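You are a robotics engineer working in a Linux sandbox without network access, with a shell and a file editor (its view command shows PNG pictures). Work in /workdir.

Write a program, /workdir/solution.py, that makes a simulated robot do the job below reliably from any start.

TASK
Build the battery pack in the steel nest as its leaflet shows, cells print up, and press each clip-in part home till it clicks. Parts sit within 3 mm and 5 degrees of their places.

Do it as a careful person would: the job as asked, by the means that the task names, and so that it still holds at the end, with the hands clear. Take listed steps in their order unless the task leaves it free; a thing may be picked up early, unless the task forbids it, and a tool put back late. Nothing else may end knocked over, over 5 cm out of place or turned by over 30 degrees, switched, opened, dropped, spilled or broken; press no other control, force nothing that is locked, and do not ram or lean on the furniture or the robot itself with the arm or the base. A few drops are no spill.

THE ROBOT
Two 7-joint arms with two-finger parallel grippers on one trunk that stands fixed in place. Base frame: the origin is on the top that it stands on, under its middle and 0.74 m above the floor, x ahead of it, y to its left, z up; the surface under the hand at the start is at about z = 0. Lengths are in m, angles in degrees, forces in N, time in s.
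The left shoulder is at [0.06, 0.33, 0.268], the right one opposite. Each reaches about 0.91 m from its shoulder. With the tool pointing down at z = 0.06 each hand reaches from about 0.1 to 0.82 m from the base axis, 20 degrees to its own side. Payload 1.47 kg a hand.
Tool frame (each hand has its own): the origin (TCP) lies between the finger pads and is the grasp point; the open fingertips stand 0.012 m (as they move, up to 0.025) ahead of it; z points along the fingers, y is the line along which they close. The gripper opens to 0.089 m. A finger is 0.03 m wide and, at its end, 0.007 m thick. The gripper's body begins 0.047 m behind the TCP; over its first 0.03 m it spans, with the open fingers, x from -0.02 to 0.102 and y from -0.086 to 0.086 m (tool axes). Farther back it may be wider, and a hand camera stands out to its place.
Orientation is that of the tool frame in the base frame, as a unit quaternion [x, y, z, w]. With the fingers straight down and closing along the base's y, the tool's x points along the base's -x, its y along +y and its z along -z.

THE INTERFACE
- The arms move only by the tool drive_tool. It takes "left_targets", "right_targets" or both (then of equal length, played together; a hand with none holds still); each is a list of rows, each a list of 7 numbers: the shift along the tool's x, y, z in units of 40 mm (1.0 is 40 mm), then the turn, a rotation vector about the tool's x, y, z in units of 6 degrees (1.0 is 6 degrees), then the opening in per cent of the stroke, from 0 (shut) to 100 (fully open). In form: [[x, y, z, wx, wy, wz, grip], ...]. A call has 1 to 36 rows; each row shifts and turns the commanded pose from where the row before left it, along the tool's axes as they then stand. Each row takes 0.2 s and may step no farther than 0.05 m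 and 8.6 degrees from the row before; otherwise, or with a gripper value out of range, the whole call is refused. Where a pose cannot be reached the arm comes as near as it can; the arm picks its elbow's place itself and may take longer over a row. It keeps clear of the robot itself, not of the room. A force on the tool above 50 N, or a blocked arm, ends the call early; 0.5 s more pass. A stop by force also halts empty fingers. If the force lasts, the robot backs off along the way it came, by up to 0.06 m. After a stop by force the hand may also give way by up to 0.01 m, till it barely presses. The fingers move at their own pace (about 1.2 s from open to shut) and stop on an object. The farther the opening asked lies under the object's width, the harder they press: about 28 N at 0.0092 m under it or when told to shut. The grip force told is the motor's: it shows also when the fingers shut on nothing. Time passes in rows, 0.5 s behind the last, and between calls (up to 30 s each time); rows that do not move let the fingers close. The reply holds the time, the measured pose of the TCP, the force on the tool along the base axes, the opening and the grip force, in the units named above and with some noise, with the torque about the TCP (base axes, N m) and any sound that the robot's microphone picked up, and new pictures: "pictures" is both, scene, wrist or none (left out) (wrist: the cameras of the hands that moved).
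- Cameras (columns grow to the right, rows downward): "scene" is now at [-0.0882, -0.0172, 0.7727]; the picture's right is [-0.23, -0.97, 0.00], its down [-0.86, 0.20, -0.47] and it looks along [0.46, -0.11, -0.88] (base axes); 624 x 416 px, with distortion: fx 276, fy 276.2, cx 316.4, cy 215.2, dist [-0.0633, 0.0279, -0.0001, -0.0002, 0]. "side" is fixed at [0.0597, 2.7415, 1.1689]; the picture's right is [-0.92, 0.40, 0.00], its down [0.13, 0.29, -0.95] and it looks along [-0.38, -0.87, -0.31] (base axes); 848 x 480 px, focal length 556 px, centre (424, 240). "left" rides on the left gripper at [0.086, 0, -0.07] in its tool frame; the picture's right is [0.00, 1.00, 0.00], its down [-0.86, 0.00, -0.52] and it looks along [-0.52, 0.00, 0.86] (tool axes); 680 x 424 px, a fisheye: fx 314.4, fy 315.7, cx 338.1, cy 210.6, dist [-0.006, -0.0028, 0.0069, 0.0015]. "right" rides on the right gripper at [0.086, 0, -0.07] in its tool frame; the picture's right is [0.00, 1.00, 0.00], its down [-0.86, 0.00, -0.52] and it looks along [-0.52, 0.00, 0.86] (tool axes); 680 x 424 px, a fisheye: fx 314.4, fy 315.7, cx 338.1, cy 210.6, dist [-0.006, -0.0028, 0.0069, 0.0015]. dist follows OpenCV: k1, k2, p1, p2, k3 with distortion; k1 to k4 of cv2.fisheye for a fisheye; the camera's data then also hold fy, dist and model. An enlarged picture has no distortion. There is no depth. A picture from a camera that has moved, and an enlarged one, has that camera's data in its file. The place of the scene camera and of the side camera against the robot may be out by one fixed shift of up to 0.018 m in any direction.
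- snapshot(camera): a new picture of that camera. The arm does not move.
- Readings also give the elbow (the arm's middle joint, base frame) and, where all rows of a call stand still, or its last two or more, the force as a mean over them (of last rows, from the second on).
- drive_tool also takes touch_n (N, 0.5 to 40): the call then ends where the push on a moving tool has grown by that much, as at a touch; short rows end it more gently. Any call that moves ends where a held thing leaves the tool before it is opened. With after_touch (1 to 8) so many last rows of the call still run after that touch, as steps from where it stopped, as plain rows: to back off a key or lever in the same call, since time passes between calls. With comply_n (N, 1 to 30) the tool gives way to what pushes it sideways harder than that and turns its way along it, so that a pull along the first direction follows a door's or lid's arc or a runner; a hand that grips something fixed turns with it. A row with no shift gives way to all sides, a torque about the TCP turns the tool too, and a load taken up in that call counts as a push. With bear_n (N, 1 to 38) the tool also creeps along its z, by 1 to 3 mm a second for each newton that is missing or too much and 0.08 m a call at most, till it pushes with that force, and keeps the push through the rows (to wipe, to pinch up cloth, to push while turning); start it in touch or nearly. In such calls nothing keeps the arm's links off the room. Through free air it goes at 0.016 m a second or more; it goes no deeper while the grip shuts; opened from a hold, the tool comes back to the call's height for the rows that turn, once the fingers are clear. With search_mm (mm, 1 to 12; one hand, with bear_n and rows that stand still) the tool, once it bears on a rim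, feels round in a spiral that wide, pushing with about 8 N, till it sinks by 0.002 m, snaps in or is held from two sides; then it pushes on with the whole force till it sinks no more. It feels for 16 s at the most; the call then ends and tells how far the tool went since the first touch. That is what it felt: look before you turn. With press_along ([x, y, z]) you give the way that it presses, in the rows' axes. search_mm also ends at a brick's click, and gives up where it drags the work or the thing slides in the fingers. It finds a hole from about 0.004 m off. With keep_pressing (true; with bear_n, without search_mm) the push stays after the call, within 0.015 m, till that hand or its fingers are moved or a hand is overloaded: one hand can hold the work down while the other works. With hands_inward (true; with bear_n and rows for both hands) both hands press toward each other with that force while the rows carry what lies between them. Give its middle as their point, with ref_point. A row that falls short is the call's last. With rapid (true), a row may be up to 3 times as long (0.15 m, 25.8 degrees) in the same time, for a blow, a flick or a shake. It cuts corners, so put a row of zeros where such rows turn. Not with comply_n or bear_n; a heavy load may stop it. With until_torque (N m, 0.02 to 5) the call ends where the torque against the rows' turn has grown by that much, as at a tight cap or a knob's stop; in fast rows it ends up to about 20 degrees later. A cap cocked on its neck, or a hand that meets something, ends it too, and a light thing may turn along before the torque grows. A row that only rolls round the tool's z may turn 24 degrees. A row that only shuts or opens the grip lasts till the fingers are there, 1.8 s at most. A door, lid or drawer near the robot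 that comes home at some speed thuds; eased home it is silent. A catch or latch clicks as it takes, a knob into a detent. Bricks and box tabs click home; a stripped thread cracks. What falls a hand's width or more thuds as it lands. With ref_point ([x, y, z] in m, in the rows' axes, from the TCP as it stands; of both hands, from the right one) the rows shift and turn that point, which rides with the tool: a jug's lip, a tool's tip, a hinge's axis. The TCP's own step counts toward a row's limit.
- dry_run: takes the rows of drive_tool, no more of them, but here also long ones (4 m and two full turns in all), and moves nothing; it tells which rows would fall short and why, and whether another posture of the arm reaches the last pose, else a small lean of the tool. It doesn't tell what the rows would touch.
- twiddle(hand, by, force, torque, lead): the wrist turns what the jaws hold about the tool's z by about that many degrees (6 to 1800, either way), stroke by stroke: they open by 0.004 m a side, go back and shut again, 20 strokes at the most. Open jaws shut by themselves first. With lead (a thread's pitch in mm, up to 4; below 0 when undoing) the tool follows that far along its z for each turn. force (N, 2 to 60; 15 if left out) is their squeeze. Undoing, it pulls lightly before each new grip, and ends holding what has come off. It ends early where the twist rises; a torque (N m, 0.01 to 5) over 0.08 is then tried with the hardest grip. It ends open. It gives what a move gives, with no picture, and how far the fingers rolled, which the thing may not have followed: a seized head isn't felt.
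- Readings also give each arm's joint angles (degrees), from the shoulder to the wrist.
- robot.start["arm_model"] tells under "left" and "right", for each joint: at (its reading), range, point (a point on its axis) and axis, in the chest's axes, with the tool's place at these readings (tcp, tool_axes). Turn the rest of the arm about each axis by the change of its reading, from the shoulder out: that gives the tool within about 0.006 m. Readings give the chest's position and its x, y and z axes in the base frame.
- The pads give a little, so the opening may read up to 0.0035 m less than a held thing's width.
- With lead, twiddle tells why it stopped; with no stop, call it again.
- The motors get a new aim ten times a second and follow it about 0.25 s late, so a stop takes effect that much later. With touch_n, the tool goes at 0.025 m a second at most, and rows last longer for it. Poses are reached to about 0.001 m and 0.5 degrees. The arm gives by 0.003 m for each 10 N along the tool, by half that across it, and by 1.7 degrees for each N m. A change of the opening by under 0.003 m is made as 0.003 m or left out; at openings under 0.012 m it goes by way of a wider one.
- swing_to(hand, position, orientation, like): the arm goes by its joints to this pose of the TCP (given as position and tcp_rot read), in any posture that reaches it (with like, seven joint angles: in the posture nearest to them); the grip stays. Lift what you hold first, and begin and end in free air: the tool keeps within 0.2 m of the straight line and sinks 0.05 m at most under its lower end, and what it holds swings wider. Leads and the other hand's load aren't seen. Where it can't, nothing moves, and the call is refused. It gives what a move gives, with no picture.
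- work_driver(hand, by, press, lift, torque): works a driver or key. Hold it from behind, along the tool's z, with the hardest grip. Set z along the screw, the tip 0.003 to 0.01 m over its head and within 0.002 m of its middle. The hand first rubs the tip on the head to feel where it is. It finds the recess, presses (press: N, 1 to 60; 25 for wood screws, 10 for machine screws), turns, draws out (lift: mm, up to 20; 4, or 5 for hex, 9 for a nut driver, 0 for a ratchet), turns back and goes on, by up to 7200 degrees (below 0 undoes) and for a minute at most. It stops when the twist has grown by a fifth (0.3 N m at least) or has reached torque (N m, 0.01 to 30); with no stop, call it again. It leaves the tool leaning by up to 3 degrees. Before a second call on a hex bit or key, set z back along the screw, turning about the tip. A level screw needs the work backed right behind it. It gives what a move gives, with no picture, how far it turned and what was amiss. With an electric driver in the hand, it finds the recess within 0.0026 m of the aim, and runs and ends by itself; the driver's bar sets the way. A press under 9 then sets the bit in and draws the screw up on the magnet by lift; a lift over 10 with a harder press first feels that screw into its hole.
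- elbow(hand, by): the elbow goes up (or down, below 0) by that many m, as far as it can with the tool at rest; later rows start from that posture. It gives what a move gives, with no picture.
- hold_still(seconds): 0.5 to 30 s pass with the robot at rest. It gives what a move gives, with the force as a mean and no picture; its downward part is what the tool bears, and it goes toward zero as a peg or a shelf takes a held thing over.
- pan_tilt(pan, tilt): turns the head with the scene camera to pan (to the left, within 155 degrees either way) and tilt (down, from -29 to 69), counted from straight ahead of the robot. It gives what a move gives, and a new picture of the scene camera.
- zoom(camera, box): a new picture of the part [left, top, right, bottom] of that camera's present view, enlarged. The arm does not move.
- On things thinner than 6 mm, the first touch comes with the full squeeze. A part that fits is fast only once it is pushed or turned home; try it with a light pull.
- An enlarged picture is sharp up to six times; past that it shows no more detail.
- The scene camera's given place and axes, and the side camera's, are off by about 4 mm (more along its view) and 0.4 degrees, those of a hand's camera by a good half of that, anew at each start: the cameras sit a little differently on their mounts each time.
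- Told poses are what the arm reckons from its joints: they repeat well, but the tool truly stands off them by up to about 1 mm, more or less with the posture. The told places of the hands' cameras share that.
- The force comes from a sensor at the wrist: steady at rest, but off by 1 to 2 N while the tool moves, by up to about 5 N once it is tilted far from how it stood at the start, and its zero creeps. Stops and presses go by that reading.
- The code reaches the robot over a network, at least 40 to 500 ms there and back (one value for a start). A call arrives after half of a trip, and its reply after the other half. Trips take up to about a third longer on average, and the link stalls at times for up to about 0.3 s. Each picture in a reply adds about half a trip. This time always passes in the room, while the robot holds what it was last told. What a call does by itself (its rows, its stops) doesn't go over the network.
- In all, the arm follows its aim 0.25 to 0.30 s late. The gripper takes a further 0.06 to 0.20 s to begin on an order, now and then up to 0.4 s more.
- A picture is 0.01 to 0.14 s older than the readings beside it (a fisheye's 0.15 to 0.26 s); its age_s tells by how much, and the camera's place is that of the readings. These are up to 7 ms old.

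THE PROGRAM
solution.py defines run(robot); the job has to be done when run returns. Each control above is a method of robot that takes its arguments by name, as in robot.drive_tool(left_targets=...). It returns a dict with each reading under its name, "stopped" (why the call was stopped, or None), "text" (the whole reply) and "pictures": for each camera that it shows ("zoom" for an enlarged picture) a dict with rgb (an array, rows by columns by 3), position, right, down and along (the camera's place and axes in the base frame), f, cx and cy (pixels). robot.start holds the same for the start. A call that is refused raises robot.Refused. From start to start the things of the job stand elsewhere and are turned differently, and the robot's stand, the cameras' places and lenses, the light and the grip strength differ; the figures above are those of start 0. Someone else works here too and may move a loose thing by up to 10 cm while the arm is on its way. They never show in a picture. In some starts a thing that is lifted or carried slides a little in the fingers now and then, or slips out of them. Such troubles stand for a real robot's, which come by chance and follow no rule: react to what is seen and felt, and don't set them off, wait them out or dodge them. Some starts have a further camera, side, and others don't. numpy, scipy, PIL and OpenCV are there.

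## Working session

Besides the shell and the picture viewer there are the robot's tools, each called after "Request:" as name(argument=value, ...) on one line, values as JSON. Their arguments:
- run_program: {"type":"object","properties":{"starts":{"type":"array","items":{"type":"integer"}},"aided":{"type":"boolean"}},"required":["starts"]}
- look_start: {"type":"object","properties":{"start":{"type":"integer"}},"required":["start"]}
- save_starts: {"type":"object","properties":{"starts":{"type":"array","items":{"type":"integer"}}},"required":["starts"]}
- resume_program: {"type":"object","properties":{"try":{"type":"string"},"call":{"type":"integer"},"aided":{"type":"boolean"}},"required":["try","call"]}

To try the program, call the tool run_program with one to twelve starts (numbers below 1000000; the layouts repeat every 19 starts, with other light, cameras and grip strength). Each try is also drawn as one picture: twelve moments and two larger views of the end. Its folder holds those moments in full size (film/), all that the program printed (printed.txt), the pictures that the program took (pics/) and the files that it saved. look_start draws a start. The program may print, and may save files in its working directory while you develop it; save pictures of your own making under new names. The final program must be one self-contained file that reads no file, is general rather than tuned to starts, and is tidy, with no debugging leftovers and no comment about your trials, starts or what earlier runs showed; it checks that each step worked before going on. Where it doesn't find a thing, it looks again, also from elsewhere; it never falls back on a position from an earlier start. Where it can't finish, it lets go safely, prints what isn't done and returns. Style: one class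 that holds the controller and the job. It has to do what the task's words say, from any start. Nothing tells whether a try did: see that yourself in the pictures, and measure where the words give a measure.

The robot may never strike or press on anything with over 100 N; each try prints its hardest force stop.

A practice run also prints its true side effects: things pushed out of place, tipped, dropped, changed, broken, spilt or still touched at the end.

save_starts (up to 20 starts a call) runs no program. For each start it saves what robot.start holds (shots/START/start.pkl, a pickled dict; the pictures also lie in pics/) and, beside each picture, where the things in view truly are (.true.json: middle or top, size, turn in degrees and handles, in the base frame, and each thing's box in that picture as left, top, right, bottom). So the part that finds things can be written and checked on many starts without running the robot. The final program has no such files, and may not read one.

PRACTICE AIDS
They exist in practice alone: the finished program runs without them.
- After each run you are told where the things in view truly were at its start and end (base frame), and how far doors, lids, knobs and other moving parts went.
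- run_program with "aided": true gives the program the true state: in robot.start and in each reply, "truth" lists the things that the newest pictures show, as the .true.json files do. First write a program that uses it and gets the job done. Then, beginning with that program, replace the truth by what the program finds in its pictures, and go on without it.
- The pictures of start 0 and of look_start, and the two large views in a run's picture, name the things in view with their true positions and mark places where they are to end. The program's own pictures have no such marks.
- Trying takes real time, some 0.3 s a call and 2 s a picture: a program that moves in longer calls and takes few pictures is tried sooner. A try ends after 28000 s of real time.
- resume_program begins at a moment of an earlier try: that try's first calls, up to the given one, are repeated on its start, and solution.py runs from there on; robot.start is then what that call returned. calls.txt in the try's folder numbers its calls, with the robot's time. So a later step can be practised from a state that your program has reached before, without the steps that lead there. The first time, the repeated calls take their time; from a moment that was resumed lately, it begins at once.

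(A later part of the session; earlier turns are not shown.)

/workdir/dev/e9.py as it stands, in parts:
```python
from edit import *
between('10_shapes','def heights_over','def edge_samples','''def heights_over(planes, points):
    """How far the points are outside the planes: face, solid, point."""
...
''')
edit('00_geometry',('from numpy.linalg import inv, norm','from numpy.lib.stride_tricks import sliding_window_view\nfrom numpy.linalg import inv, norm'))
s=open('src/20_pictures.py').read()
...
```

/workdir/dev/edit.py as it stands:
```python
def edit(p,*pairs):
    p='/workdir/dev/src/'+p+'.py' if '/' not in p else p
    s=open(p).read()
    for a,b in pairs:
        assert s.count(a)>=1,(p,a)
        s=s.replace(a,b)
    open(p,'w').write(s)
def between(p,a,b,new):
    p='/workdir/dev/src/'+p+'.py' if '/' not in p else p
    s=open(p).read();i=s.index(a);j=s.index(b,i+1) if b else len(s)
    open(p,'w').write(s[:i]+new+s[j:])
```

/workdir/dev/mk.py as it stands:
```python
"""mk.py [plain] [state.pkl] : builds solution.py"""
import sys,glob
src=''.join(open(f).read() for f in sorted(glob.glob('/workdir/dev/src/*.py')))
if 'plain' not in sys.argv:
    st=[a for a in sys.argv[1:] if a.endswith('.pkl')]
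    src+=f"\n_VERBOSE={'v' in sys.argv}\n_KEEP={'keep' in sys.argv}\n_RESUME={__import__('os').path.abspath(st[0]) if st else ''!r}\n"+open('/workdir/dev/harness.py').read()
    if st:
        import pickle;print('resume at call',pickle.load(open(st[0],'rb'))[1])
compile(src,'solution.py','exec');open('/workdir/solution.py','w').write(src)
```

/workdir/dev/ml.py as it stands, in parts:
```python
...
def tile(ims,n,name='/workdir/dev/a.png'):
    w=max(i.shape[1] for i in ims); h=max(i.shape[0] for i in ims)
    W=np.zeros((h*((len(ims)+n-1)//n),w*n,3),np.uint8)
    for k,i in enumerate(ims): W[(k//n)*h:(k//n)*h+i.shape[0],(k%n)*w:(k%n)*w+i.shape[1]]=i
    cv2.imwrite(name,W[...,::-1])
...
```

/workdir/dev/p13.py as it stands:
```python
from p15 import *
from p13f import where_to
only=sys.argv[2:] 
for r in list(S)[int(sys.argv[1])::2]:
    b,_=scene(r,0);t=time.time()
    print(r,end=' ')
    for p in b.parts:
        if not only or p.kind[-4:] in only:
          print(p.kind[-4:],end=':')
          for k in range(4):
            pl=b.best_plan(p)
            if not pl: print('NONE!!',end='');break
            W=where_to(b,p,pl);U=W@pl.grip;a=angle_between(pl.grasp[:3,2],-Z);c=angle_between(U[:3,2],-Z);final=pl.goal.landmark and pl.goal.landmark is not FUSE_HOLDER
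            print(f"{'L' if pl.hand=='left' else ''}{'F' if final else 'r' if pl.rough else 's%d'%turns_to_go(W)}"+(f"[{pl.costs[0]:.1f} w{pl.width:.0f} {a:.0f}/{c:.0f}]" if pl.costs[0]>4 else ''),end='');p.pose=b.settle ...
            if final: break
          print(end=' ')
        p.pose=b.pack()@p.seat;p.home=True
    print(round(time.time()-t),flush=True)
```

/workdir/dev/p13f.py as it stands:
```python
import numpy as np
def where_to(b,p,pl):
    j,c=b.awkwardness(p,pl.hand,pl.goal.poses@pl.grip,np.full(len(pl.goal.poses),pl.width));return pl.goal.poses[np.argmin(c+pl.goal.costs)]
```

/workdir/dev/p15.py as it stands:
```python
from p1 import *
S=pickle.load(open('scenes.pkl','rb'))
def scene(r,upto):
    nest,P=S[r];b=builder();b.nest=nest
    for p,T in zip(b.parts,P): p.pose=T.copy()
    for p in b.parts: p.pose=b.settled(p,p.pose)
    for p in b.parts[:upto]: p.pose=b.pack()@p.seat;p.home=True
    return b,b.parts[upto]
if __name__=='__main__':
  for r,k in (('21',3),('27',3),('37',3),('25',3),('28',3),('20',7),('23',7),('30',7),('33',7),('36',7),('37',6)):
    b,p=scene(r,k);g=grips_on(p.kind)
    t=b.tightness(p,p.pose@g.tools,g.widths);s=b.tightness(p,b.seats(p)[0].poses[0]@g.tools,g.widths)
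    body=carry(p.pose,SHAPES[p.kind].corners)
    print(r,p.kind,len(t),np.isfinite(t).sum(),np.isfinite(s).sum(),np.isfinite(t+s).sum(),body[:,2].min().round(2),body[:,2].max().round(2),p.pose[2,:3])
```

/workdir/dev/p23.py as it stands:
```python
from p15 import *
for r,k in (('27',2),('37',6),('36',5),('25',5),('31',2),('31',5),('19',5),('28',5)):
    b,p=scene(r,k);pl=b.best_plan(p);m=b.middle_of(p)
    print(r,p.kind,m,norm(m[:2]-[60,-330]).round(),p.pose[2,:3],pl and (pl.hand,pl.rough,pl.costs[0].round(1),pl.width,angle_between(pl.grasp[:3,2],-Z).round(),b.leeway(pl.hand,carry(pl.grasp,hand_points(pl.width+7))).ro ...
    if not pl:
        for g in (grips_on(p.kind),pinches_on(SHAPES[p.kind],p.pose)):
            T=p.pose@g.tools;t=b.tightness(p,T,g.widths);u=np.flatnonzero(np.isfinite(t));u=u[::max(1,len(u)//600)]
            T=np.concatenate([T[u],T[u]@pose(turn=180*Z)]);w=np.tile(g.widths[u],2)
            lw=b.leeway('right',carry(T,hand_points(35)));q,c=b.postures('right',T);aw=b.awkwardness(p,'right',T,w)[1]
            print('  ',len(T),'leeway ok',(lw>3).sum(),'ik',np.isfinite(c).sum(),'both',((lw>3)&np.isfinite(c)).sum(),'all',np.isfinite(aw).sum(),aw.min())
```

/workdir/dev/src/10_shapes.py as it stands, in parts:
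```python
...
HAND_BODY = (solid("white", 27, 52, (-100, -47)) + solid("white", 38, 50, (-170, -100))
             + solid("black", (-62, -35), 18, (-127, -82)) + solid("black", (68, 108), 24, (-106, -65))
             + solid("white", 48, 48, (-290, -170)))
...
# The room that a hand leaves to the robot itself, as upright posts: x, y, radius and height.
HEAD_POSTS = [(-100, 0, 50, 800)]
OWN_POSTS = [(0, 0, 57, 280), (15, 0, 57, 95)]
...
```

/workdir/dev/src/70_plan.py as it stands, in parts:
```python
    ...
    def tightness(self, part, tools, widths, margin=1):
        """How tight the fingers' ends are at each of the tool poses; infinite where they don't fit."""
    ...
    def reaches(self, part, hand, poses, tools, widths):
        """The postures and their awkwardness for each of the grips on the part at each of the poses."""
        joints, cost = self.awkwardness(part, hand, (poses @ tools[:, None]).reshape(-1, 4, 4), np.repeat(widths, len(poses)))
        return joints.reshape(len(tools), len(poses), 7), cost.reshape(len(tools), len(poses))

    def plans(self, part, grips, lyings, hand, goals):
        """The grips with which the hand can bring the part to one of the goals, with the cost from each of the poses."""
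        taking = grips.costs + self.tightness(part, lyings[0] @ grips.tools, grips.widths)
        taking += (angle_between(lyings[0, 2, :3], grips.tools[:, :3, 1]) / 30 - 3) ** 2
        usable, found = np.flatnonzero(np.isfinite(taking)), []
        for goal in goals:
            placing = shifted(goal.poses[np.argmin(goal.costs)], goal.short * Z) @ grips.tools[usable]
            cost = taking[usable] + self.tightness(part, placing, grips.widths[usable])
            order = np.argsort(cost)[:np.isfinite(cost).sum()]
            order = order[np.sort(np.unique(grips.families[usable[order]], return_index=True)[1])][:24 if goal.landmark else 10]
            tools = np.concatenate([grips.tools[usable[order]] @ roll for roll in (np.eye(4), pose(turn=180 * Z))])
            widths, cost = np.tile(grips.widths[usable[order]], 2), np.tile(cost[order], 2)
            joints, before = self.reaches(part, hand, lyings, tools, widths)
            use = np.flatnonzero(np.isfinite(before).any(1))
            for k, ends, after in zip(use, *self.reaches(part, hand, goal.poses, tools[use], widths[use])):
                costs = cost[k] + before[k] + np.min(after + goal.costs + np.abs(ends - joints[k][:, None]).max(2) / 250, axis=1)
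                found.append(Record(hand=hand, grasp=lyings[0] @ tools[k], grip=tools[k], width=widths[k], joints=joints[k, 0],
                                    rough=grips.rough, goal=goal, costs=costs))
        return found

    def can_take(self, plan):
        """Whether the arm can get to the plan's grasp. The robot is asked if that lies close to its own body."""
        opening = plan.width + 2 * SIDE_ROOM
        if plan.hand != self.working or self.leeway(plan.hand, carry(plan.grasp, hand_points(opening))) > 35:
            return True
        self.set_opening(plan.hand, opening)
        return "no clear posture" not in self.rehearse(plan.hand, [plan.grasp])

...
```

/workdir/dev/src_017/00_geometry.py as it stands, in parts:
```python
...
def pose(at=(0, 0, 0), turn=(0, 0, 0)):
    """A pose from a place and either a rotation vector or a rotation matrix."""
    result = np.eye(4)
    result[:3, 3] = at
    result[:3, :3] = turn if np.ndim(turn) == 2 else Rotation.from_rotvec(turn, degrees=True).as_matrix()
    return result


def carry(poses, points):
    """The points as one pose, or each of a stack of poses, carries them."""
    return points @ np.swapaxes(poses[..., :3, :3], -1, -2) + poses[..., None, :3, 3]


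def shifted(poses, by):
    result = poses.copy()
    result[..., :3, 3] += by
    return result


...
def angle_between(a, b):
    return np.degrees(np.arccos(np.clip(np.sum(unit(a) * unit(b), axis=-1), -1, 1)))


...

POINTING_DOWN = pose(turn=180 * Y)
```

```bash
cd /workdir/dev; cat > e1.py <<'EOF'
from edit import *
edit('10_shapes',("HEAD_POSTS = [(-100, 0, 50, 800)]","HEAD_POSTS = [(-50, 0, 50, 800)]"))
between('70_plan','    def plans(self','    def can_take','''    def crowding(self, hand, tools):
        """A rough cost for how near to the robot itself the hand comes at each of the tool poses, rolled the better way."""
        outline = np.concatenate([body.corners for body in HAND_BODY])
        leeway = np.max([self.leeway(hand, carry(tools @ roll, outline)) for roll in ROLLS], axis=0)
        return 5 * np.exp(-np.maximum(leeway, -10) / 14)

    def plans(self, part, grips, lyings, hand, goals):
        """The grips with which the hand can bring the part to one of the goals, with the cost from each of the poses."""
        taking = grips.costs + self.tightness(part, lyings[0] @ grips.tools, grips.widths)
        taking += (angle_between(lyings[0, 2, :3], grips.tools[:, :3, 1]) / 30 - 3) ** 2
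        usable, found = np.flatnonzero(np.isfinite(taking)), []
        crowding = self.crowding(hand, lyings[0] @ grips.tools[usable])
        for goal in goals:
            placing = shifted(goal.poses[np.argmin(goal.costs)], goal.short * Z) @ grips.tools[usable]
            cost = taking[usable] + self.tightness(part, placing, grips.widths[usable])
            order = np.argsort(cost + crowding)[:np.isfinite(cost).sum()]
            order = order[np.sort(np.unique(grips.families[usable[order]], return_index=True)[1])]
            count, enough = 24 if goal.landmark else 10, len(found) + 4
            for first in range(0, min(len(order), 4 * count), count):
                if len(found) < enough:
                    chosen = order[first:first + count]
                    found += self.tried_grips(part, hand, lyings, goal, grips, usable[chosen], cost[chosen])
        return found

    def tried_grips(self, part, hand, lyings, goal, grips, chosen, cost):
        """The plans that the arm can carry out with the chosen grips, each rolled either way."""
        tools = np.concatenate([grips.tools[chosen] @ roll for roll in ROLLS])
        widths, cost = np.tile(grips.widths[chosen], 2), np.tile(cost, 2)
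        joints, before = self.reaches(part, hand, lyings, tools, widths)
        use, found = np.flatnonzero(np.isfinite(before).any(1)), []
        for k, ends, after in zip(use, *self.reaches(part, hand, goal.poses, tools[use], widths[use])):
            costs = cost[k] + before[k] + np.min(after + goal.costs + np.abs(ends - joints[k][:, None]).max(2) / 250, axis=1)
            if np.isfinite(costs).any():
                found.append(Record(hand=hand, grasp=lyings[0] @ tools[k], grip=tools[k], width=widths[k], joints=joints[k, 0],
                                    rough=grips.rough, goal=goal, costs=costs))
        return found

''')
edit('00_geometry',("POINTING_DOWN = pose(turn=180 * Y)\n","POINTING_DOWN = pose(turn=180 * Y)\nROLLS = (np.eye(4), pose(turn=180 * Z))\n"))
EOF
python e1.py; python mk.py plain; cat p1.py | head -30; time python p23.py
```

```text
from data import *
import time
exec(source())
np.set_printoptions(suppress=True,linewidth=200,precision=2)
START=pickle.load(open('/workdir/shots/0/start.pkl','rb'))
def builder(): return PackBuilder(Record(start=START))
CAL=pickle.load(open('/workdir/dev/cal2.pkl','rb'))
def setup(run):
    d=load(run);b=builder();V=d['views']
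    for v in V: v.camera=v.told@CAL[run]['cal'];v.screens=finger_solids(v.opening)+HAND_BODY[:1];v.distance=norm(v.camera[:3,3]-v.target)
    b.nest=b.fit(SHAPES['nest'],d['nest'],V[9:13],[],5,LEVEL).pose
    b.whites['right']=[pickle.load(open('/workdir/dev/white.pkl','rb'))[run[-2:]]]
    return b,V,d
def overlay(b,shape,T,v,others=[],size=300,gam=0.8):
    tr=b.trace(shape,T,v,b.in_sight(shape,T,v,b.screens(v,others),shape.edges.points),shape.size/300)
    im=(255*(v.rgb/255.)**gam).astype(np.uint8)
    if tr is None: return cv2.resize(im,(size,size))
    c=(tr.at.min(0)+tr.at.max(0))/2;h=(tr.at.max(0)-tr.at.min(0)).max()/2*1.15;sc=size/2/h
    im=cv2.warpAffine(im,np.array([[sc,0,size/2-sc*c[0]],[0,sc,size/2-sc*c[1]]]),(size,size),flags=cv2.INTER_AREA)
    sup=np.max(tr.strengths*np.exp(-0.5*(tr.offsets/1.3)**2),1)
    for q,s in zip((tr.at-c)*sc+size/2,sup): cv2.circle(im,(int(q[0]*16),int(q[1]*16)),12,(0,255,255) if s>0.25 else (255,0,255),-1,cv2.LINE_AA,4)
    return im
27 cell [  21.13 -195.12    5.05] 140.0 [-0.  0.  1.] ('right', False, np.float64(6.1), np.float64(35.9), np.float64(20.0), np.float64(4.0), array([ 94., -23.,  11., 177.,  10.,  47.,   1.]))
37 terminal block [ 179.94 -304.01   11.95] 123.0 [ 0.84  0.55 -0.  ] ('right', True, np.float64(10.0), np.float64(40.0), np.float64(40.0), np.float64(31.0), array([-51., -19.,  79., 162.,  13.,  63., 159.]))
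36 tab bridge [  60.92 -221.26    5.1 ] 109.0 [ 1. -0. -0.] ('right', True, np.float64(12.8), np.float64(29.0), np.float64(40.0), np.float64(17.0), array([ 101.,  -16.,  -51.,  172.,    5.,   55., -159.]))
25 tab bridge [ 141.23 -390.99   13.1 ] 102.0 [1. 0. 0.] ('right', False, np.float64(11.5), np.float64(28.0), np.float64(35.0), np.float64(13.0), array([-75., -17.,  -2., 175.,  18.,  55.,  13.]))
31 cell [ 149.92 -248.77    9.44] 121.0 [-0.08 -0.07  0.99] ('right', True, np.float64(8.2), np.float64(55.0), np.float64(40.0), np.float64(12.0), array([ 50., -18.,  43., 175., -13.,  52., 155.]))
31 tab bridge [ 173.33 -366.82    8.77] 119.0 [ 0.92 -0.    0.39] ('right', False, np.float64(6.5), np.float64(28.0), np.float64(57.0), np.float64(11.0), array([-45., -49., 108., 164.,  26.,  65., 128.]))
19 tab bridge [ 127.65 -207.3     5.1 ] 140.0 [ 1.  0. -0.] ('right', True, np.float64(10.9), np.float64(30.0), np.float64(20.0), np.float64(50.0), array([ 45., -24.,  11., 177.,  14.,  47.,   6.]))
28 tab bridge [  32.06 -444.64    5.1 ] 118.0 [ 1. -0. -0.] ('right', False, np.float64(7.1), np.float64(28.0), np.float64(55.0), np.float64(20.0), array([ -80.,  -43., -107.,  167.,  -22.,   60., -132.]))
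real	0m46.604s
user	0m40.840s
sys	0m0.468s
```

```bash
cd /workdir/dev; (python p13.py 0 > p13_0.txt 2>&1 & python p13.py 1 > p13_1.txt 2>&1; wait); cat p13_0.txt p13_1.txt; python mk.py
```

```text
19 ssis:F oard:F cell:F  pad:F cell:F[4.4 w36 14/0] idge:r[10.9 w30 20/20]F[7.0 w28 50/40] lock:F[4.2 w22 55/35] fuse:F[11.6 w19 25/65] over:F  cap:F 63
21 ssis:F oard:F cell:F  pad:F cell:F idge:F[6.2 w28 55/35] lock:F[4.8 w22 40/50] fuse:r[13.0 w20 0/0]s0[9.0 w19 60/30]F over:F  cap:F 56
24 ssis:F oard:F cell:F  pad:F cell:F idge:F[6.1 w28 55/35] lock:F fuse:r[13.9 w22 0/0]s0[9.4 w19 60/30]F over:F  cap:F 50
27 ssis:F oard:F cell:F[6.1 w36 20/20]  pad:F cell:F idge:F[7.2 w28 50/40] lock:F[5.3 w22 45/45] fuse:s0[13.0 w19 60/30]F over:F  cap:F 42
30 ssis:F oard:F cell:F  pad:F cell:F idge:F[7.7 w28 50/40] lock:F fuse:r[14.3 w19 0/0]s0[9.3 w19 60/30]F over:F  cap:F 42
33 ssis:F oard:F cell:F  pad:F cell:F idge:s0[10.7 w28 55/35]F lock:F[7.7 w22 50/40] fuse:r[14.1 w22 0/0]s0[9.1 w19 60/30]F over:F  cap:F 49
37 ssis:F oard:F cell:F  pad:F cell:F idge:F[7.3 w28 25/65] lock:r[10.0 w40 40/40]F fuse:s0[9.8 w19 60/30]F over:F  cap:F 39
20 ssis:F oard:F cell:F  pad:F cell:F idge:r[10.5 w29 20/20]s0[7.2 w28 55/35]F lock:F fuse:r[13.0 w19 0/0]s0[9.1 w19 60/30]F over:F  cap:F 62
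23 ssis:F oard:F cell:F  pad:F cell:F idge:s0[9.6 w28 45/45]F lock:F fuse:r[15.3 w19 20/20]s0[9.3 w19 60/30]F over:F  cap:F 61
25 ssis:F oard:F cell:F[4.9 w36 25/25]  pad:F cell:F idge:F[11.5 w28 35/55] lock:F fuse:r[15.9 w19 20/20]s0[10.3 w19 55/35]F[4.4 w19 0/0] over:F  cap:F 60
28 ssis:F oard:F cell:F  pad:r[5.5 w36 0/0]F cell:F idge:F[7.1 w28 55/35] lock:F[7.2 w22 40/50] fuse:s0[12.2 w19 55/35]F over:F  cap:s1[9.7 w28 30/60]F[5.2 w28 40/50] 50
31 ssis:F oard:F cell:r[8.2 w55 40/40]F  pad:F cell:F idge:F[6.5 w28 57/10] lock:F[8.4 w22 57/55] fuse:r[14.2 w23 0/0]s0[9.4 w19 60/30]F over:F  cap:F[4.0 w18 18/0] 51
36 ssis:F oard:F cell:F  pad:F cell:F idge:r[12.8 w29 40/40]F[6.4 w28 60/30] lock:F[6.1 w22 35/55] fuse:r[9.9 w19 0/0]s0[6.3 w5 55/35]F over:F  cap:F 51
```

Request:
run_program(starts=[57,58,59,62,63,65,66,69,70,72,74,75], aided=true)

```text
start 57: the program ran to its end; ended at 1219 s after 707 calls; force stops 0; side effects: none; picture: runs/022_start57/film.png
truly, at the start (base frame, m): pack chassis middle [0.26, 0.115, 0.023], turned -90.0 degrees; pack cell middle [0.242, -0.384, 0.009], turned -169.0 degrees; spacer pad middle [0.379, -0.159, 0.01], turned -165.0 degrees; pack cell middle [0.299, -0.241, 0.013], turned -90.0 degrees; protection board middle [0.447, -0.24, 0.021], turned -90.0 degrees; tab bridge middle [0.127, -0.209, 0.005], turned 111.0 degrees; terminal block middle [0.324, -0.327, 0.014], turned 154.0 degrees; fuse middle [0.411, -0.355, 0.011], turned -96.0 degrees; pack cover middle [0.437, 0.092, 0.023], turned 149.0 degrees; terminal cap middle [0.447, -0.315, 0.014], turned 17.0 degrees; pack leaflet middle [0.643, -0.128, 0.133], turned -86.0 degrees; pack kit board middle [0.335, -0.08, 0.008], turned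 -90.0 degrees; assembly nest middle [0.27, -0.08, 0.018], turned -90.0 degrees; new anvil middle [0.365, 0.25, 0.019], turned -90.0 degrees; anvil holder middle [0.365, 0.25, 0.005], turned -90.0 degrees; die leaflet middle [0.604, 0.4, 0.133], turned -90.0 degrees
truly, at the end (base frame, m): pack chassis middle [0.271, -0.079, 0.038], turned -90.0 degrees; pack cell middle [0.271, -0.054, 0.036], turned -90.0 degrees; spacer pad middle [0.271, -0.051, 0.043], turned -90.0 degrees; pack cell middle [0.271, -0.054, 0.051], turned -90.0 degrees; protection board middle [0.271, -0.127, 0.039], turned -90.0 degrees; terminal block middle [0.271, -0.135, 0.053], turned -90.0 degrees; fuse middle [0.271, -0.118, 0.048], turned 89.0 degrees; pack cover middle [0.271, -0.079, 0.046], turned -90.0 degrees; terminal cap middle [0.271, -0.135, 0.068], turned 90.0 degrees; folded work t-shirt middle [0.124, -0.829, 0.029], turned -89.0 degrees; work t-shirt middle [0.134, -0.544, 0.046], its own corners (two of the hem, then the upper outer ends) [[0.092, -0.641, 0.002], [0.11, -0.61, 0.002], [0.174, -0.641, 0.031], [0.16, -0.639, 0.004]], the middle of its top edge [0.156, -0.485, 0.079], 12% lying open; folded work t-shirt middle [0.141, -0.824, 0.009], turned -91.0 degrees; stop bar middle [0.293, 0.4, 0.096], turned -90.0 degrees; upper die shoe middle [0.287, 0.4, 0.073], turned -90.0 degrees; knurled nut middle [0.242, 0.4, 0.055], turned -90.0 degrees; burnt anvil middle [0.385, 0.52, 0.014], turned -90.0 degrees
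The pack is built.
calls 707 real 1583s home 10

start 58: the program ran to its end; ended at 2026 s after 1189 calls; force stops 0; side effects: none; picture: runs/022_start58/film.png
truly, at the start (base frame, m): pack chassis middle [0.217, 0.191, 0.023], turned -117.0 degrees; pack cell middle [0.143, -0.141, 0.005], turned -84.0 degrees; spacer pad middle [0.384, -0.214, 0.018], turned -84.0 degrees; pack cell middle [0.299, -0.241, 0.013], turned -90.0 degrees; protection board middle [0.447, -0.24, 0.021], turned -90.0 degrees; tab bridge middle [0.245, -0.277, 0.013], turned -71.0 degrees; terminal block middle [0.388, -0.368, 0.012], turned -90.0 degrees; fuse middle [0.346, -0.305, 0.011], turned 43.0 degrees; pack cover middle [0.451, 0.055, 0.023], turned 80.0 degrees; terminal cap middle [0.5, -0.35, 0.01], turned 121.0 degrees; pack kit board middle [0.335, -0.08, 0.008], turned -90.0 degrees; new anvil middle [0.365, 0.25, 0.019], turned -90.0 degrees; assembly nest middle [0.27, -0.08, 0.018], turned -90.0 degrees; anvil holder middle [0.365, 0.25, 0.005], turned -90.0 degrees; pack leaflet middle [0.648, -0.05, 0.133], turned -88.0 degrees; stop bar middle [0.293, 0.4, 0.096], turned -90.0 degrees
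truly, at the end (base frame, m): pack chassis middle [0.287, -0.2, 0.023], turned -1.0 degrees; pack cell middle [0.263, -0.2, 0.036], turned -1.0 degrees; spacer pad middle [0.26, -0.2, 0.028], turned -1.0 degrees; pack cell middle [0.263, -0.201, 0.021], turned -1.0 degrees; protection board middle [0.335, -0.201, 0.024], turned -1.0 degrees; tab bridge middle [0.31, -0.201, 0.028], turned -1.0 degrees; terminal block middle [0.343, -0.201, 0.038], turned -1.0 degrees; fuse middle [0.296, -0.33, 0.017], turned 90.0 degrees; pack cover middle [0.451, 0.055, 0.023], turned 80.0 degrees; terminal cap middle [0.502, -0.351, 0.01], turned 121.0 degrees; folded work t-shirt middle [0.124, -0.829, 0.029], turned -89.0 degrees; work t-shirt middle [0.134, -0.544, 0.046], its own corners (two of the hem, then the upper outer ends) [[0.092, -0.641, 0.002], [0.11, -0.61, 0.002], [0.174, -0.641, 0.031], [0.16, -0.639, 0.004]], the middle of its top edge [0.156, -0.485, 0.079], 12% lying open; folded work t-shirt middle [0.141, -0.824, 0.009], turned -91.0 degrees; stop bar middle [0.293, 0.4, 0.096], turned -90.0 degrees; upper die shoe middle [0.287, 0.4, 0.073], turned -90.0 degrees; knurled nut middle [0.242, 0.4, 0.055], turned -90.0 degrees
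Not done: fuse, cover, terminal cap
calls 1189 real 2446s home 7

start 59: the program ran to its end; ended at 1557 s after 973 calls; force stops 0; side effects: none; picture: runs/022_start59/film.png
truly, at the start (base frame, m): pack chassis middle [0.239, 0.192, 0.023], turned 119.0 degrees; pack cell middle [0.111, -0.16, 0.005], turned 85.0 degrees; spacer pad middle [0.452, -0.081, 0.01], turned 10.0 degrees; pack cell middle [0.299, -0.241, 0.013], turned -90.0 degrees; protection board middle [0.447, -0.24, 0.021], turned -90.0 degrees; tab bridge middle [0.246, -0.348, 0.013], turned -129.0 degrees; terminal block middle [0.48, -0.329, 0.014], turned -4.0 degrees; fuse middle [0.203, -0.11, 0.011], turned 167.0 degrees; pack cover middle [0.451, 0.104, 0.023], turned -90.0 degrees; terminal cap middle [0.44, -0.33, 0.014], turned -90.0 degrees; new anvil middle [0.365, 0.25, 0.019], turned -90.0 degrees; anvil holder middle [0.365, 0.25, 0.005], turned -90.0 degrees; pack kit board middle [0.335, -0.08, 0.008], turned -90.0 degrees; assembly nest middle [0.27, -0.08, 0.018], turned -90.0 degrees; stop bar middle [0.293, 0.4, 0.096], turned -90.0 degrees; pack leaflet middle [0.646, -0.163, 0.133], turned -92.0 degrees
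truly, at the end (base frame, m): pack chassis middle [0.271, -0.079, 0.038], turned -90.0 degrees; pack cell middle [0.271, -0.054, 0.051], turned -90.0 degrees; spacer pad middle [0.272, -0.052, 0.043], turned -90.0 degrees; pack cell middle [0.271, -0.055, 0.036], turned -89.0 degrees; protection board middle [0.271, -0.127, 0.039], turned -90.0 degrees; tab bridge middle [0.271, -0.102, 0.043], turned -91.0 degrees; terminal block middle [0.271, -0.135, 0.053], turned -90.0 degrees; fuse middle [0.271, -0.119, 0.047], turned 90.0 degrees; pack cover middle [0.271, -0.079, 0.046], turned -90.0 degrees; terminal cap middle [0.271, -0.135, 0.068], turned -90.0 degrees; folded work t-shirt middle [0.124, -0.829, 0.029], turned -89.0 degrees; work t-shirt middle [0.134, -0.544, 0.046], its own corners (two of the hem, then the upper outer ends) [[0.092, -0.641, 0.002], [0.11, -0.61, 0.002], [0.174, -0.641, 0.031], [0.16, -0.639, 0.004]], the middle of its top edge [0.156, -0.485, 0.079], 12% lying open; folded work t-shirt middle [0.141, -0.824, 0.009], turned -91.0 degrees; stop bar middle [0.293, 0.4, 0.096], turned -90.0 degrees; upper die shoe middle [0.287, 0.4, 0.073], turned -90.0 degrees; knurled nut middle [0.242, 0.4, 0.055], turned -90.0 degrees
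The pack is built.
calls 973 real 1963s home 10

start 62: the program ran to its end; ended at 896 s after 558 calls; force stops 0; side effects: none; picture: runs/022_start62/film.png
truly, at the start (base frame, m): pack chassis middle [0.207, -0.088, 0.023], turned 46.0 degrees; pack cell middle [0.171, -0.458, 0.011], turned -168.0 degrees; spacer pad middle [0.404, -0.217, 0.01], turned 93.0 degrees; pack cell middle [0.299, -0.441, 0.013], turned -90.0 degrees; protection board middle [0.447, -0.44, 0.021], turned -90.0 degrees; tab bridge middle [0.073, -0.489, 0.005], turned 173.0 degrees; terminal block middle [0.371, -0.565, 0.012], turned -90.0 degrees; fuse middle [0.304, -0.547, 0.011], turned -96.0 degrees; pack cover middle [0.385, -0.071, 0.023], turned -23.0 degrees; terminal cap middle [0.496, -0.526, 0.01], turned 152.0 degrees; new anvil middle [0.365, 0.05, 0.019], turned -90.0 degrees; anvil holder middle [0.365, 0.05, 0.005], turned -90.0 degrees; stop bar middle [0.293, 0.2, 0.096], turned -90.0 degrees; work t-shirt middle [0.134, -0.744, 0.046], its own corners (two of the hem, then the upper outer ends) [[0.092, -0.841, 0.002], [0.11, -0.81, 0.002], [0.174, -0.841, 0.031], [0.16, -0.839, 0.004]], the middle of its top edge [0.156, -0.685, 0.079], 12% lying open; upper die shoe middle [0.287, 0.2, 0.073], turned -90.0 degrees; knurled nut middle [0.242, 0.2, 0.055], turned -90.0 degrees
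truly, at the end (base frame, m): pack chassis middle [0.271, -0.28, 0.038], turned -90.0 degrees; pack cell middle [0.085, -0.431, 0.005], turned -171.0 degrees; spacer pad middle [0.271, -0.253, 0.044], turned 90.0 degrees; pack cell middle [0.271, -0.255, 0.036], turned -90.0 degrees; protection board middle [0.271, -0.328, 0.039], turned -90.0 degrees; tab bridge middle [0.073, -0.489, 0.005], turned 173.0 degrees; terminal block middle [0.371, -0.566, 0.012], turned -90.0 degrees; fuse middle [0.305, -0.547, 0.011], turned -96.0 degrees; pack cover middle [0.385, -0.071, 0.023], turned -23.0 degrees; terminal cap middle [0.496, -0.525, 0.01], turned 154.0 degrees; work t-shirt middle [0.134, -0.744, 0.046], its own corners (two of the hem, then the upper outer ends) [[0.092, -0.841, 0.002], [0.11, -0.81, 0.002], [0.174, -0.841, 0.031], [0.16, -0.839, 0.004]], the middle of its top edge [0.156, -0.685, 0.079], 12% lying open; folded work t-shirt middle [0.124, -1.029, 0.029], turned -89.0 degrees; folded work t-shirt middle [0.141, -1.024, 0.009], turned -91.0 degrees
Not done: cell, tab bridge, terminal block, fuse, cover, terminal cap
calls 558 real 1157s home 4

start 63: the program ran to its end; ended at 1759 s after 940 calls; force stops 0; side effects: none; picture: runs/022_start63/film.png
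truly, at the start (base frame, m): pack chassis middle [0.164, 0.087, 0.023], turned 77.0 degrees; pack cell middle [0.165, -0.26, 0.013], turned -15.0 degrees; spacer pad middle [0.38, -0.221, 0.01], turned 89.0 degrees; pack cell middle [0.296, -0.426, 0.01], turned -170.0 degrees; protection board middle [0.397, -0.29, 0.021], turned -90.0 degrees; tab bridge middle [0.14, -0.392, 0.013], turned 168.0 degrees; terminal block middle [0.38, -0.421, 0.011], turned -90.0 degrees; fuse middle [0.278, -0.371, 0.011], turned -142.0 degrees; pack cover middle [0.332, -0.017, 0.023], turned -91.0 degrees; terminal cap middle [0.427, -0.417, 0.011], turned -40.0 degrees; pack leaflet middle [0.582, -0.202, 0.133], turned -87.0 degrees; work t-shirt middle [0.084, -0.594, 0.046], its own corners (two of the hem, then the upper outer ends) [[0.042, -0.691, 0.002], [0.06, -0.66, 0.002], [0.124, -0.691, 0.031], [0.11, -0.689, 0.004]], the middle of its top edge [0.106, -0.535, 0.079], 12% lying open; folded work t-shirt middle [0.074, -0.879, 0.029], turned -89.0 degrees; folded work t-shirt middle [0.091, -0.874, 0.009], turned -91.0 degrees; pack kit board middle [0.285, -0.13, 0.008], turned -90.0 degrees; assembly nest middle [0.22, -0.13, 0.018], turned -90.0 degrees
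truly, at the end (base frame, m): pack chassis middle [0.221, -0.129, 0.038], turned -90.0 degrees; pack cell middle [0.222, -0.104, 0.051], turned -90.0 degrees; spacer pad middle [0.222, -0.101, 0.043], turned 90.0 degrees; pack cell middle [0.221, -0.104, 0.036], turned -90.0 degrees; protection board middle [0.221, -0.177, 0.039], turned -90.0 degrees; tab bridge middle [0.221, -0.151, 0.043], turned -90.0 degrees; terminal block middle [0.221, -0.185, 0.053], turned -90.0 degrees; fuse middle [0.221, -0.168, 0.047], turned 90.0 degrees; pack cover middle [0.221, -0.129, 0.046], turned -90.0 degrees; terminal cap middle [0.221, -0.185, 0.068], turned -90.0 degrees; work t-shirt middle [0.083, -0.59, 0.04], its own corners (two of the hem, then the upper outer ends) [[0.042, -0.691, 0.002], [0.06, -0.66, 0.002], [0.124, -0.69, 0.032], [0.11, -0.69, 0.004]], the middle of its top edge [0.107, -0.524, 0.049], 13% lying open; folded work t-shirt middle [0.074, -0.879, 0.029], turned -89.0 degrees; folded work t-shirt middle [0.091, -0.874, 0.009], turned -91.0 degrees; burnt anvil middle [0.335, 0.47, 0.014], turned -90.0 degrees; stop bar middle [0.243, 0.35, 0.096], turned -90.0 degrees; upper die shoe middle [0.237, 0.35, 0.073], turned -90.0 degrees
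The pack is built.
calls 940 real 3156s home 10

start 65: the program ran to its end; ended at 329 s after 172 calls; force stops 0; side effects: none; picture: runs/022_start65/film.png
truly, at the start (base frame, m): pack chassis middle [0.279, 0.216, 0.022], turned 118.0 degrees; pack cell middle [0.02, -0.196, 0.005], turned -86.0 degrees; spacer pad middle [0.403, -0.12, 0.01], turned 152.0 degrees; pack cell middle [0.299, -0.241, 0.013], turned -90.0 degrees; protection board middle [0.447, -0.24, 0.021], turned -90.0 degrees; tab bridge middle [0.094, -0.121, 0.005], turned 172.0 degrees; terminal block middle [0.331, -0.349, 0.014], turned -134.0 degrees; fuse middle [0.385, -0.359, 0.011], turned -105.0 degrees; pack cover middle [0.419, 0.088, 0.023], turned -114.0 degrees; terminal cap middle [0.427, -0.308, 0.014], turned -54.0 degrees; pack kit board middle [0.335, -0.08, 0.008], turned -90.0 degrees; pack leaflet middle [0.618, -0.178, 0.133], turned -88.0 degrees; assembly nest middle [0.27, -0.08, 0.018], turned -90.0 degrees; new anvil middle [0.365, 0.25, 0.019], turned -90.0 degrees; anvil holder middle [0.365, 0.25, 0.005], turned -90.0 degrees; die leaflet middle [0.604, 0.4, 0.133], turned -90.0 degrees
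truly, at the end (base frame, m): pack chassis middle [0.27, -0.08, 0.038], turned -90.0 degrees; pack cell middle [0.02, -0.196, 0.005], turned -86.0 degrees; spacer pad middle [0.403, -0.12, 0.01], turned 152.0 degrees; pack cell middle [0.299, -0.241, 0.013], turned -90.0 degrees; protection board middle [0.27, -0.128, 0.039], turned -90.0 degrees; tab bridge middle [0.094, -0.121, 0.005], turned 172.0 degrees; terminal block middle [0.331, -0.349, 0.014], turned -135.0 degrees; fuse middle [0.385, -0.359, 0.011], turned -105.0 degrees; pack cover middle [0.419, 0.088, 0.023], turned -114.0 degrees; terminal cap middle [0.427, -0.308, 0.014], turned -54.0 degrees; folded work t-shirt middle [0.124, -0.829, 0.029], turned -89.0 degrees; work t-shirt middle [0.134, -0.544, 0.046], its own corners (two of the hem, then the upper outer ends) [[0.092, -0.641, 0.002], [0.11, -0.61, 0.002], [0.174, -0.641, 0.031], [0.16, -0.639, 0.004]], the middle of its top edge [0.156, -0.485, 0.079], 12% lying open; folded work t-shirt middle [0.141, -0.824, 0.009], turned -91.0 degrees; stop bar middle [0.293, 0.4, 0.096], turned -90.0 degrees; upper die shoe middle [0.287, 0.4, 0.073], turned -90.0 degrees; burnt anvil middle [0.385, 0.52, 0.014], turned -90.0 degrees
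Not done: cell, spacer pad, cell, tab bridge, terminal block, fuse, cover, terminal cap
calls 172 real 494s home 2

start 66: the program ran to its end; ended at 1652 s after 1049 calls; force stops 0; side effects: none; picture: runs/022_start66/film.png
truly, at the start (base frame, m): pack chassis middle [0.26, -0.136, 0.023], turned -74.0 degrees; pack cell middle [0.046, -0.575, 0.005], turned -12.0 degrees; spacer pad middle [0.362, -0.578, 0.016], turned 1.0 degrees; pack cell middle [0.299, -0.541, 0.013], turned -90.0 degrees; protection board middle [0.447, -0.54, 0.021], turned -90.0 degrees; tab bridge middle [0.031, -0.445, 0.005], turned -16.0 degrees; terminal block middle [0.394, -0.674, 0.006], turned 171.0 degrees; fuse middle [0.338, -0.651, 0.011], turned 6.0 degrees; pack cover middle [0.443, -0.365, 0.023], turned -120.0 degrees; terminal cap middle [0.473, -0.69, 0.006], turned -84.0 degrees; die leaflet middle [0.604, 0.1, 0.133], turned -90.0 degrees; stop bar middle [0.293, 0.1, 0.096], turned -90.0 degrees; new anvil middle [0.365, -0.05, 0.019], turned -90.0 degrees; upper die shoe middle [0.287, 0.1, 0.073], turned -90.0 degrees; work t-shirt middle [0.134, -0.844, 0.046], its own corners (two of the hem, then the upper outer ends) [[0.092, -0.941, 0.002], [0.11, -0.91, 0.002], [0.174, -0.941, 0.031], [0.16, -0.939, 0.004]], the middle of its top edge [0.156, -0.785, 0.079], 12% lying open; anvil holder middle [0.365, -0.05, 0.005], turned -90.0 degrees
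truly, at the end (base frame, m): pack chassis middle [0.27, -0.381, 0.038], turned -90.0 degrees; spacer pad middle [0.27, -0.352, 0.043], turned -90.0 degrees; pack cell middle [0.27, -0.355, 0.036], turned -90.0 degrees; protection board middle [0.269, -0.429, 0.039], turned -90.0 degrees; terminal block middle [0.269, -0.437, 0.053], turned -91.0 degrees; pack cover middle [0.27, -0.381, 0.046], turned -90.0 degrees; terminal cap middle [0.269, -0.437, 0.068], turned 89.0 degrees; work t-shirt middle [0.134, -0.844, 0.046], its own corners (two of the hem, then the upper outer ends) [[0.092, -0.941, 0.002], [0.11, -0.91, 0.002], [0.174, -0.941, 0.03], [0.16, -0.939, 0.004]], the middle of its top edge [0.156, -0.785, 0.079], 12% lying open
The pack is built.
calls 1049 real 2107s home 10

start 69: the program ran to its end; ended at 1689 s after 881 calls; force stops 0; side effects: none; picture: runs/022_start69/film.png
truly, at the start (base frame, m): pack chassis middle [0.233, 0.085, 0.023], turned -4.0 degrees; pack cell middle [0.149, -0.25, 0.009], turned 139.0 degrees; spacer pad middle [0.457, -0.054, 0.01], turned -7.0 degrees; pack cell middle [0.299, -0.241, 0.013], turned -90.0 degrees; protection board middle [0.447, -0.24, 0.021], turned -90.0 degrees; tab bridge middle [0.172, -0.368, 0.009], turned -109.0 degrees; terminal block middle [0.304, -0.368, 0.011], turned -90.0 degrees; fuse middle [0.384, -0.352, 0.011], turned -30.0 degrees; pack cover middle [0.413, 0.105, 0.023], turned -13.0 degrees; terminal cap middle [0.496, -0.357, 0.01], turned -134.0 degrees; pack kit board middle [0.335, -0.08, 0.008], turned -90.0 degrees; assembly nest middle [0.27, -0.08, 0.018], turned -90.0 degrees; new anvil middle [0.365, 0.25, 0.019], turned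 -90.0 degrees; anvil holder middle [0.365, 0.25, 0.005], turned -90.0 degrees; pack leaflet middle [0.659, -0.152, 0.133], turned -87.0 degrees; stop bar middle [0.293, 0.4, 0.096], turned -90.0 degrees
truly, at the end (base frame, m): pack chassis middle [0.271, -0.079, 0.038], turned -90.0 degrees; pack cell middle [0.27, -0.054, 0.051], turned -90.0 degrees; spacer pad middle [0.271, -0.052, 0.043], turned -91.0 degrees; pack cell middle [0.271, -0.054, 0.036], turned -91.0 degrees; protection board middle [0.271, -0.127, 0.039], turned -90.0 degrees; tab bridge middle [0.271, -0.102, 0.043], turned -90.0 degrees; terminal block middle [0.271, -0.135, 0.053], turned -90.0 degrees; fuse middle [0.271, -0.118, 0.047], turned 90.0 degrees; pack cover middle [0.271, -0.079, 0.046], turned -90.0 degrees; terminal cap middle [0.271, -0.135, 0.068], turned -91.0 degrees; folded work t-shirt middle [0.124, -0.829, 0.029], turned -89.0 degrees; work t-shirt middle [0.134, -0.544, 0.046], its own corners (two of the hem, then the upper outer ends) [[0.092, -0.641, 0.002], [0.11, -0.61, 0.002], [0.174, -0.641, 0.031], [0.16, -0.639, 0.004]], the middle of its top edge [0.156, -0.485, 0.079], 12% lying open; folded work t-shirt middle [0.141, -0.824, 0.009], turned -91.0 degrees; stop bar middle [0.293, 0.4, 0.096], turned -90.0 degrees; upper die shoe middle [0.287, 0.4, 0.073], turned -90.0 degrees; knurled nut middle [0.242, 0.4, 0.055], turned -90.0 degrees
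The pack is built.
calls 881 real 2040s home 10

start 70: the program ran to its end; ended at 1570 s after 940 calls; force stops 0; side effects: none; picture: runs/022_start70/film.png
truly, at the start (base frame, m): pack chassis middle [0.253, 0.069, 0.023], turned -166.0 degrees; pack cell middle [0.174, -0.157, 0.011], turned 126.0 degrees; spacer pad middle [0.414, -0.059, 0.01], turned 52.0 degrees; pack cell middle [0.299, -0.241, 0.013], turned -90.0 degrees; protection board middle [0.447, -0.24, 0.021], turned -90.0 degrees; tab bridge middle [0.264, -0.329, 0.013], turned 77.0 degrees; terminal block middle [0.325, -0.356, 0.014], turned -101.0 degrees; fuse middle [0.394, -0.366, 0.008], turned -95.0 degrees; pack cover middle [0.426, 0.143, 0.023], turned 78.0 degrees; terminal cap middle [0.466, -0.349, 0.014], turned -73.0 degrees; pack kit board middle [0.335, -0.08, 0.008], turned -90.0 degrees; assembly nest middle [0.27, -0.08, 0.018], turned -90.0 degrees; pack leaflet middle [0.644, -0.104, 0.133], turned -98.0 degrees; new anvil middle [0.365, 0.25, 0.019], turned -90.0 degrees; anvil holder middle [0.365, 0.25, 0.005], turned -90.0 degrees; stop bar middle [0.293, 0.4, 0.096], turned -90.0 degrees
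truly, at the end (base frame, m): pack chassis middle [0.271, -0.08, 0.038], turned -90.0 degrees; pack cell middle [0.271, -0.054, 0.051], turned -90.0 degrees; spacer pad middle [0.271, -0.051, 0.043], turned 90.0 degrees; pack cell middle [0.271, -0.054, 0.036], turned -90.0 degrees; protection board middle [0.271, -0.128, 0.039], turned -90.0 degrees; tab bridge middle [0.271, -0.102, 0.043], turned -90.0 degrees; terminal block middle [0.271, -0.136, 0.053], turned -90.0 degrees; fuse middle [0.271, -0.119, 0.047], turned 89.0 degrees; pack cover middle [0.271, -0.08, 0.046], turned -90.0 degrees; terminal cap middle [0.271, -0.136, 0.068], turned -90.0 degrees; folded work t-shirt middle [0.124, -0.829, 0.029], turned -89.0 degrees; work t-shirt middle [0.134, -0.544, 0.046], its own corners (two of the hem, then the upper outer ends) [[0.092, -0.641, 0.002], [0.11, -0.61, 0.002], [0.174, -0.641, 0.031], [0.16, -0.639, 0.004]], the middle of its top edge [0.156, -0.485, 0.079], 12% lying open; folded work t-shirt middle [0.141, -0.824, 0.009], turned -91.0 degrees; stop bar middle [0.293, 0.4, 0.096], turned -90.0 degrees; upper die shoe middle [0.287, 0.4, 0.073], turned -90.0 degrees; knurled nut middle [0.242, 0.4, 0.055], turned -90.0 degrees
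The pack is built.
calls 940 real 1978s home 10

start 72: the program ran to its end; ended at 1606 s after 980 calls; force stops 0; side effects: none; picture: runs/022_start72/film.png
truly, at the start (base frame, m): pack chassis middle [0.233, -0.012, 0.023], turned -108.0 degrees; pack cell middle [0.151, -0.473, 0.01], turned -146.0 degrees; spacer pad middle [0.376, -0.352, 0.01], turned -179.0 degrees; pack cell middle [0.299, -0.441, 0.013], turned -90.0 degrees; protection board middle [0.447, -0.44, 0.021], turned -90.0 degrees; tab bridge middle [0.099, -0.583, 0.005], turned -107.0 degrees; terminal block middle [0.426, -0.515, 0.014], turned 163.0 degrees; fuse middle [0.301, -0.511, 0.011], turned -138.0 degrees; pack cover middle [0.428, -0.194, 0.023], turned -115.0 degrees; terminal cap middle [0.301, -0.554, 0.014], turned -85.0 degrees; new anvil middle [0.365, 0.05, 0.019], turned -90.0 degrees; anvil holder middle [0.365, 0.05, 0.005], turned -90.0 degrees; die leaflet middle [0.604, 0.2, 0.133], turned -90.0 degrees; stop bar middle [0.293, 0.2, 0.096], turned -90.0 degrees; work t-shirt middle [0.134, -0.744, 0.046], its own corners (two of the hem, then the upper outer ends) [[0.092, -0.841, 0.002], [0.11, -0.81, 0.002], [0.174, -0.841, 0.031], [0.16, -0.839, 0.004]], the middle of its top edge [0.156, -0.685, 0.079], 12% lying open; upper die shoe middle [0.287, 0.2, 0.073], turned -90.0 degrees
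truly, at the end (base frame, m): pack chassis middle [0.271, -0.28, 0.038], turned -90.0 degrees; pack cell middle [0.272, -0.256, 0.051], turned -90.0 degrees; spacer pad middle [0.272, -0.253, 0.043], turned -90.0 degrees; pack cell middle [0.272, -0.255, 0.036], turned -90.0 degrees; protection board middle [0.271, -0.328, 0.039], turned -90.0 degrees; terminal block middle [0.271, -0.336, 0.053], turned 90.0 degrees; fuse middle [0.271, -0.32, 0.047], turned 89.0 degrees; pack cover middle [0.271, -0.28, 0.046], turned -90.0 degrees; terminal cap middle [0.271, -0.336, 0.068], turned -90.0 degrees; work t-shirt middle [0.134, -0.744, 0.046], its own corners (two of the hem, then the upper outer ends) [[0.092, -0.841, 0.002], [0.11, -0.81, 0.002], [0.174, -0.841, 0.03], [0.16, -0.839, 0.004]], the middle of its top edge [0.156, -0.685, 0.079], 12% lying open; folded work t-shirt middle [0.124, -1.029, 0.029], turned -89.0 degrees; folded work t-shirt middle [0.141, -1.024, 0.009], turned -91.0 degrees
The pack is built.
calls 980 real 2037s home 10

start 74: the program ran to its end; ended at 1428 s after 916 calls; force stops 0; side effects: none; picture: runs/022_start74/film.png
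truly, at the start (base frame, m): pack chassis middle [0.177, -0.005, 0.022], turned 33.0 degrees; pack cell middle [0.108, -0.468, 0.005], turned -131.0 degrees; spacer pad middle [0.433, -0.265, 0.01], turned 46.0 degrees; pack cell middle [0.299, -0.341, 0.013], turned -90.0 degrees; protection board middle [0.447, -0.34, 0.021], turned -90.0 degrees; tab bridge middle [0.062, -0.221, 0.005], turned 30.0 degrees; terminal block middle [0.313, -0.406, 0.014], turned -156.0 degrees; fuse middle [0.399, -0.463, 0.009], turned -90.0 degrees; pack cover middle [0.34, 0.025, 0.023], turned -90.0 degrees; terminal cap middle [0.34, -0.469, 0.011], turned -117.0 degrees; pack leaflet middle [0.626, -0.201, 0.133], turned -93.0 degrees; pack kit board middle [0.335, -0.18, 0.008], turned -90.0 degrees; work t-shirt middle [0.134, -0.644, 0.046], its own corners (two of the hem, then the upper outer ends) [[0.092, -0.741, 0.002], [0.11, -0.71, 0.002], [0.174, -0.741, 0.031], [0.16, -0.739, 0.004]], the middle of its top edge [0.156, -0.585, 0.079], 12% lying open; assembly nest middle [0.27, -0.18, 0.018], turned -90.0 degrees; new anvil middle [0.365, 0.15, 0.019], turned -90.0 degrees; anvil holder middle [0.365, 0.15, 0.005], turned -90.0 degrees
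truly, at the end (base frame, m): pack chassis middle [0.271, -0.179, 0.038], turned -90.0 degrees; pack cell middle [0.271, -0.155, 0.051], turned -91.0 degrees; spacer pad middle [0.271, -0.151, 0.043], turned 89.0 degrees; pack cell middle [0.271, -0.154, 0.036], turned -90.0 degrees; protection board middle [0.271, -0.227, 0.039], turned -90.0 degrees; terminal block middle [0.271, -0.235, 0.053], turned -90.0 degrees; fuse middle [0.271, -0.218, 0.047], turned 90.0 degrees; pack cover middle [0.271, -0.179, 0.046], turned -90.0 degrees; terminal cap middle [0.271, -0.235, 0.068], turned -90.0 degrees; work t-shirt middle [0.133, -0.643, 0.045], its own corners (two of the hem, then the upper outer ends) [[0.092, -0.741, 0.002], [0.11, -0.71, 0.002], [0.174, -0.74, 0.031], [0.16, -0.739, 0.004]], the middle of its top edge [0.156, -0.581, 0.076], 12% lying open; folded work t-shirt middle [0.124, -0.929, 0.029], turned -89.0 degrees; folded work t-shirt middle [0.141, -0.924, 0.009], turned -91.0 degrees
The pack is built.
calls 916 real 2183s home 10

start 75: the program ran to its end; ended at 1435 s after 719 calls; force stops 0; side effects: none; picture: runs/022_start75/film.png
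truly, at the start (base frame, m): pack chassis middle [0.293, -0.074, 0.023], turned 9.0 degrees; pack cell middle [0.197, -0.456, 0.013], turned -57.0 degrees; spacer pad middle [0.431, -0.149, 0.01], turned 161.0 degrees; pack cell middle [0.299, -0.441, 0.013], turned -90.0 degrees; protection board middle [0.447, -0.44, 0.021], turned -90.0 degrees; tab bridge middle [0.062, -0.479, 0.005], turned 96.0 degrees; terminal block middle [0.178, -0.304, 0.011], turned -179.0 degrees; fuse middle [0.326, -0.56, 0.011], turned -109.0 degrees; pack cover middle [0.404, -0.31, 0.023], turned 49.0 degrees; terminal cap middle [0.418, -0.556, 0.014], turned -44.0 degrees; work t-shirt middle [0.134, -0.744, 0.046], its own corners (two of the hem, then the upper outer ends) [[0.092, -0.841, 0.002], [0.11, -0.81, 0.002], [0.173, -0.841, 0.031], [0.16, -0.839, 0.004]], the middle of its top edge [0.156, -0.685, 0.079], 12% lying open; new anvil middle [0.365, 0.05, 0.019], turned -90.0 degrees; anvil holder middle [0.365, 0.05, 0.005], turned -90.0 degrees; stop bar middle [0.293, 0.2, 0.096], turned -90.0 degrees; upper die shoe middle [0.287, 0.2, 0.073], turned -90.0 degrees; knurled nut middle [0.242, 0.2, 0.055], turned -90.0 degrees
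truly, at the end (base frame, m): pack chassis middle [0.271, -0.28, 0.038], turned -90.0 degrees; pack cell middle [0.271, -0.255, 0.051], turned -90.0 degrees; spacer pad middle [0.271, -0.252, 0.043], turned 90.0 degrees; pack cell middle [0.271, -0.255, 0.036], turned -90.0 degrees; protection board middle [0.271, -0.328, 0.039], turned -90.0 degrees; tab bridge middle [0.271, -0.302, 0.043], turned -90.0 degrees; terminal block middle [0.271, -0.336, 0.053], turned -90.0 degrees; fuse middle [0.271, -0.319, 0.047], turned 89.0 degrees; pack cover middle [0.271, -0.28, 0.046], turned -90.0 degrees; terminal cap middle [0.271, -0.336, 0.068], turned -90.0 degrees; work t-shirt middle [0.134, -0.744, 0.046], its own corners (two of the hem, then the upper outer ends) [[0.092, -0.841, 0.002], [0.11, -0.81, 0.002], [0.173, -0.841, 0.031], [0.16, -0.839, 0.004]], the middle of its top edge [0.156, -0.685, 0.079], 12% lying open; folded work t-shirt middle [0.124, -1.029, 0.029], turned -89.0 degrees; folded work t-shirt middle [0.141, -1.024, 0.009], turned -91.0 degrees
The pack is built.
calls 719 real 1737s home 10
```

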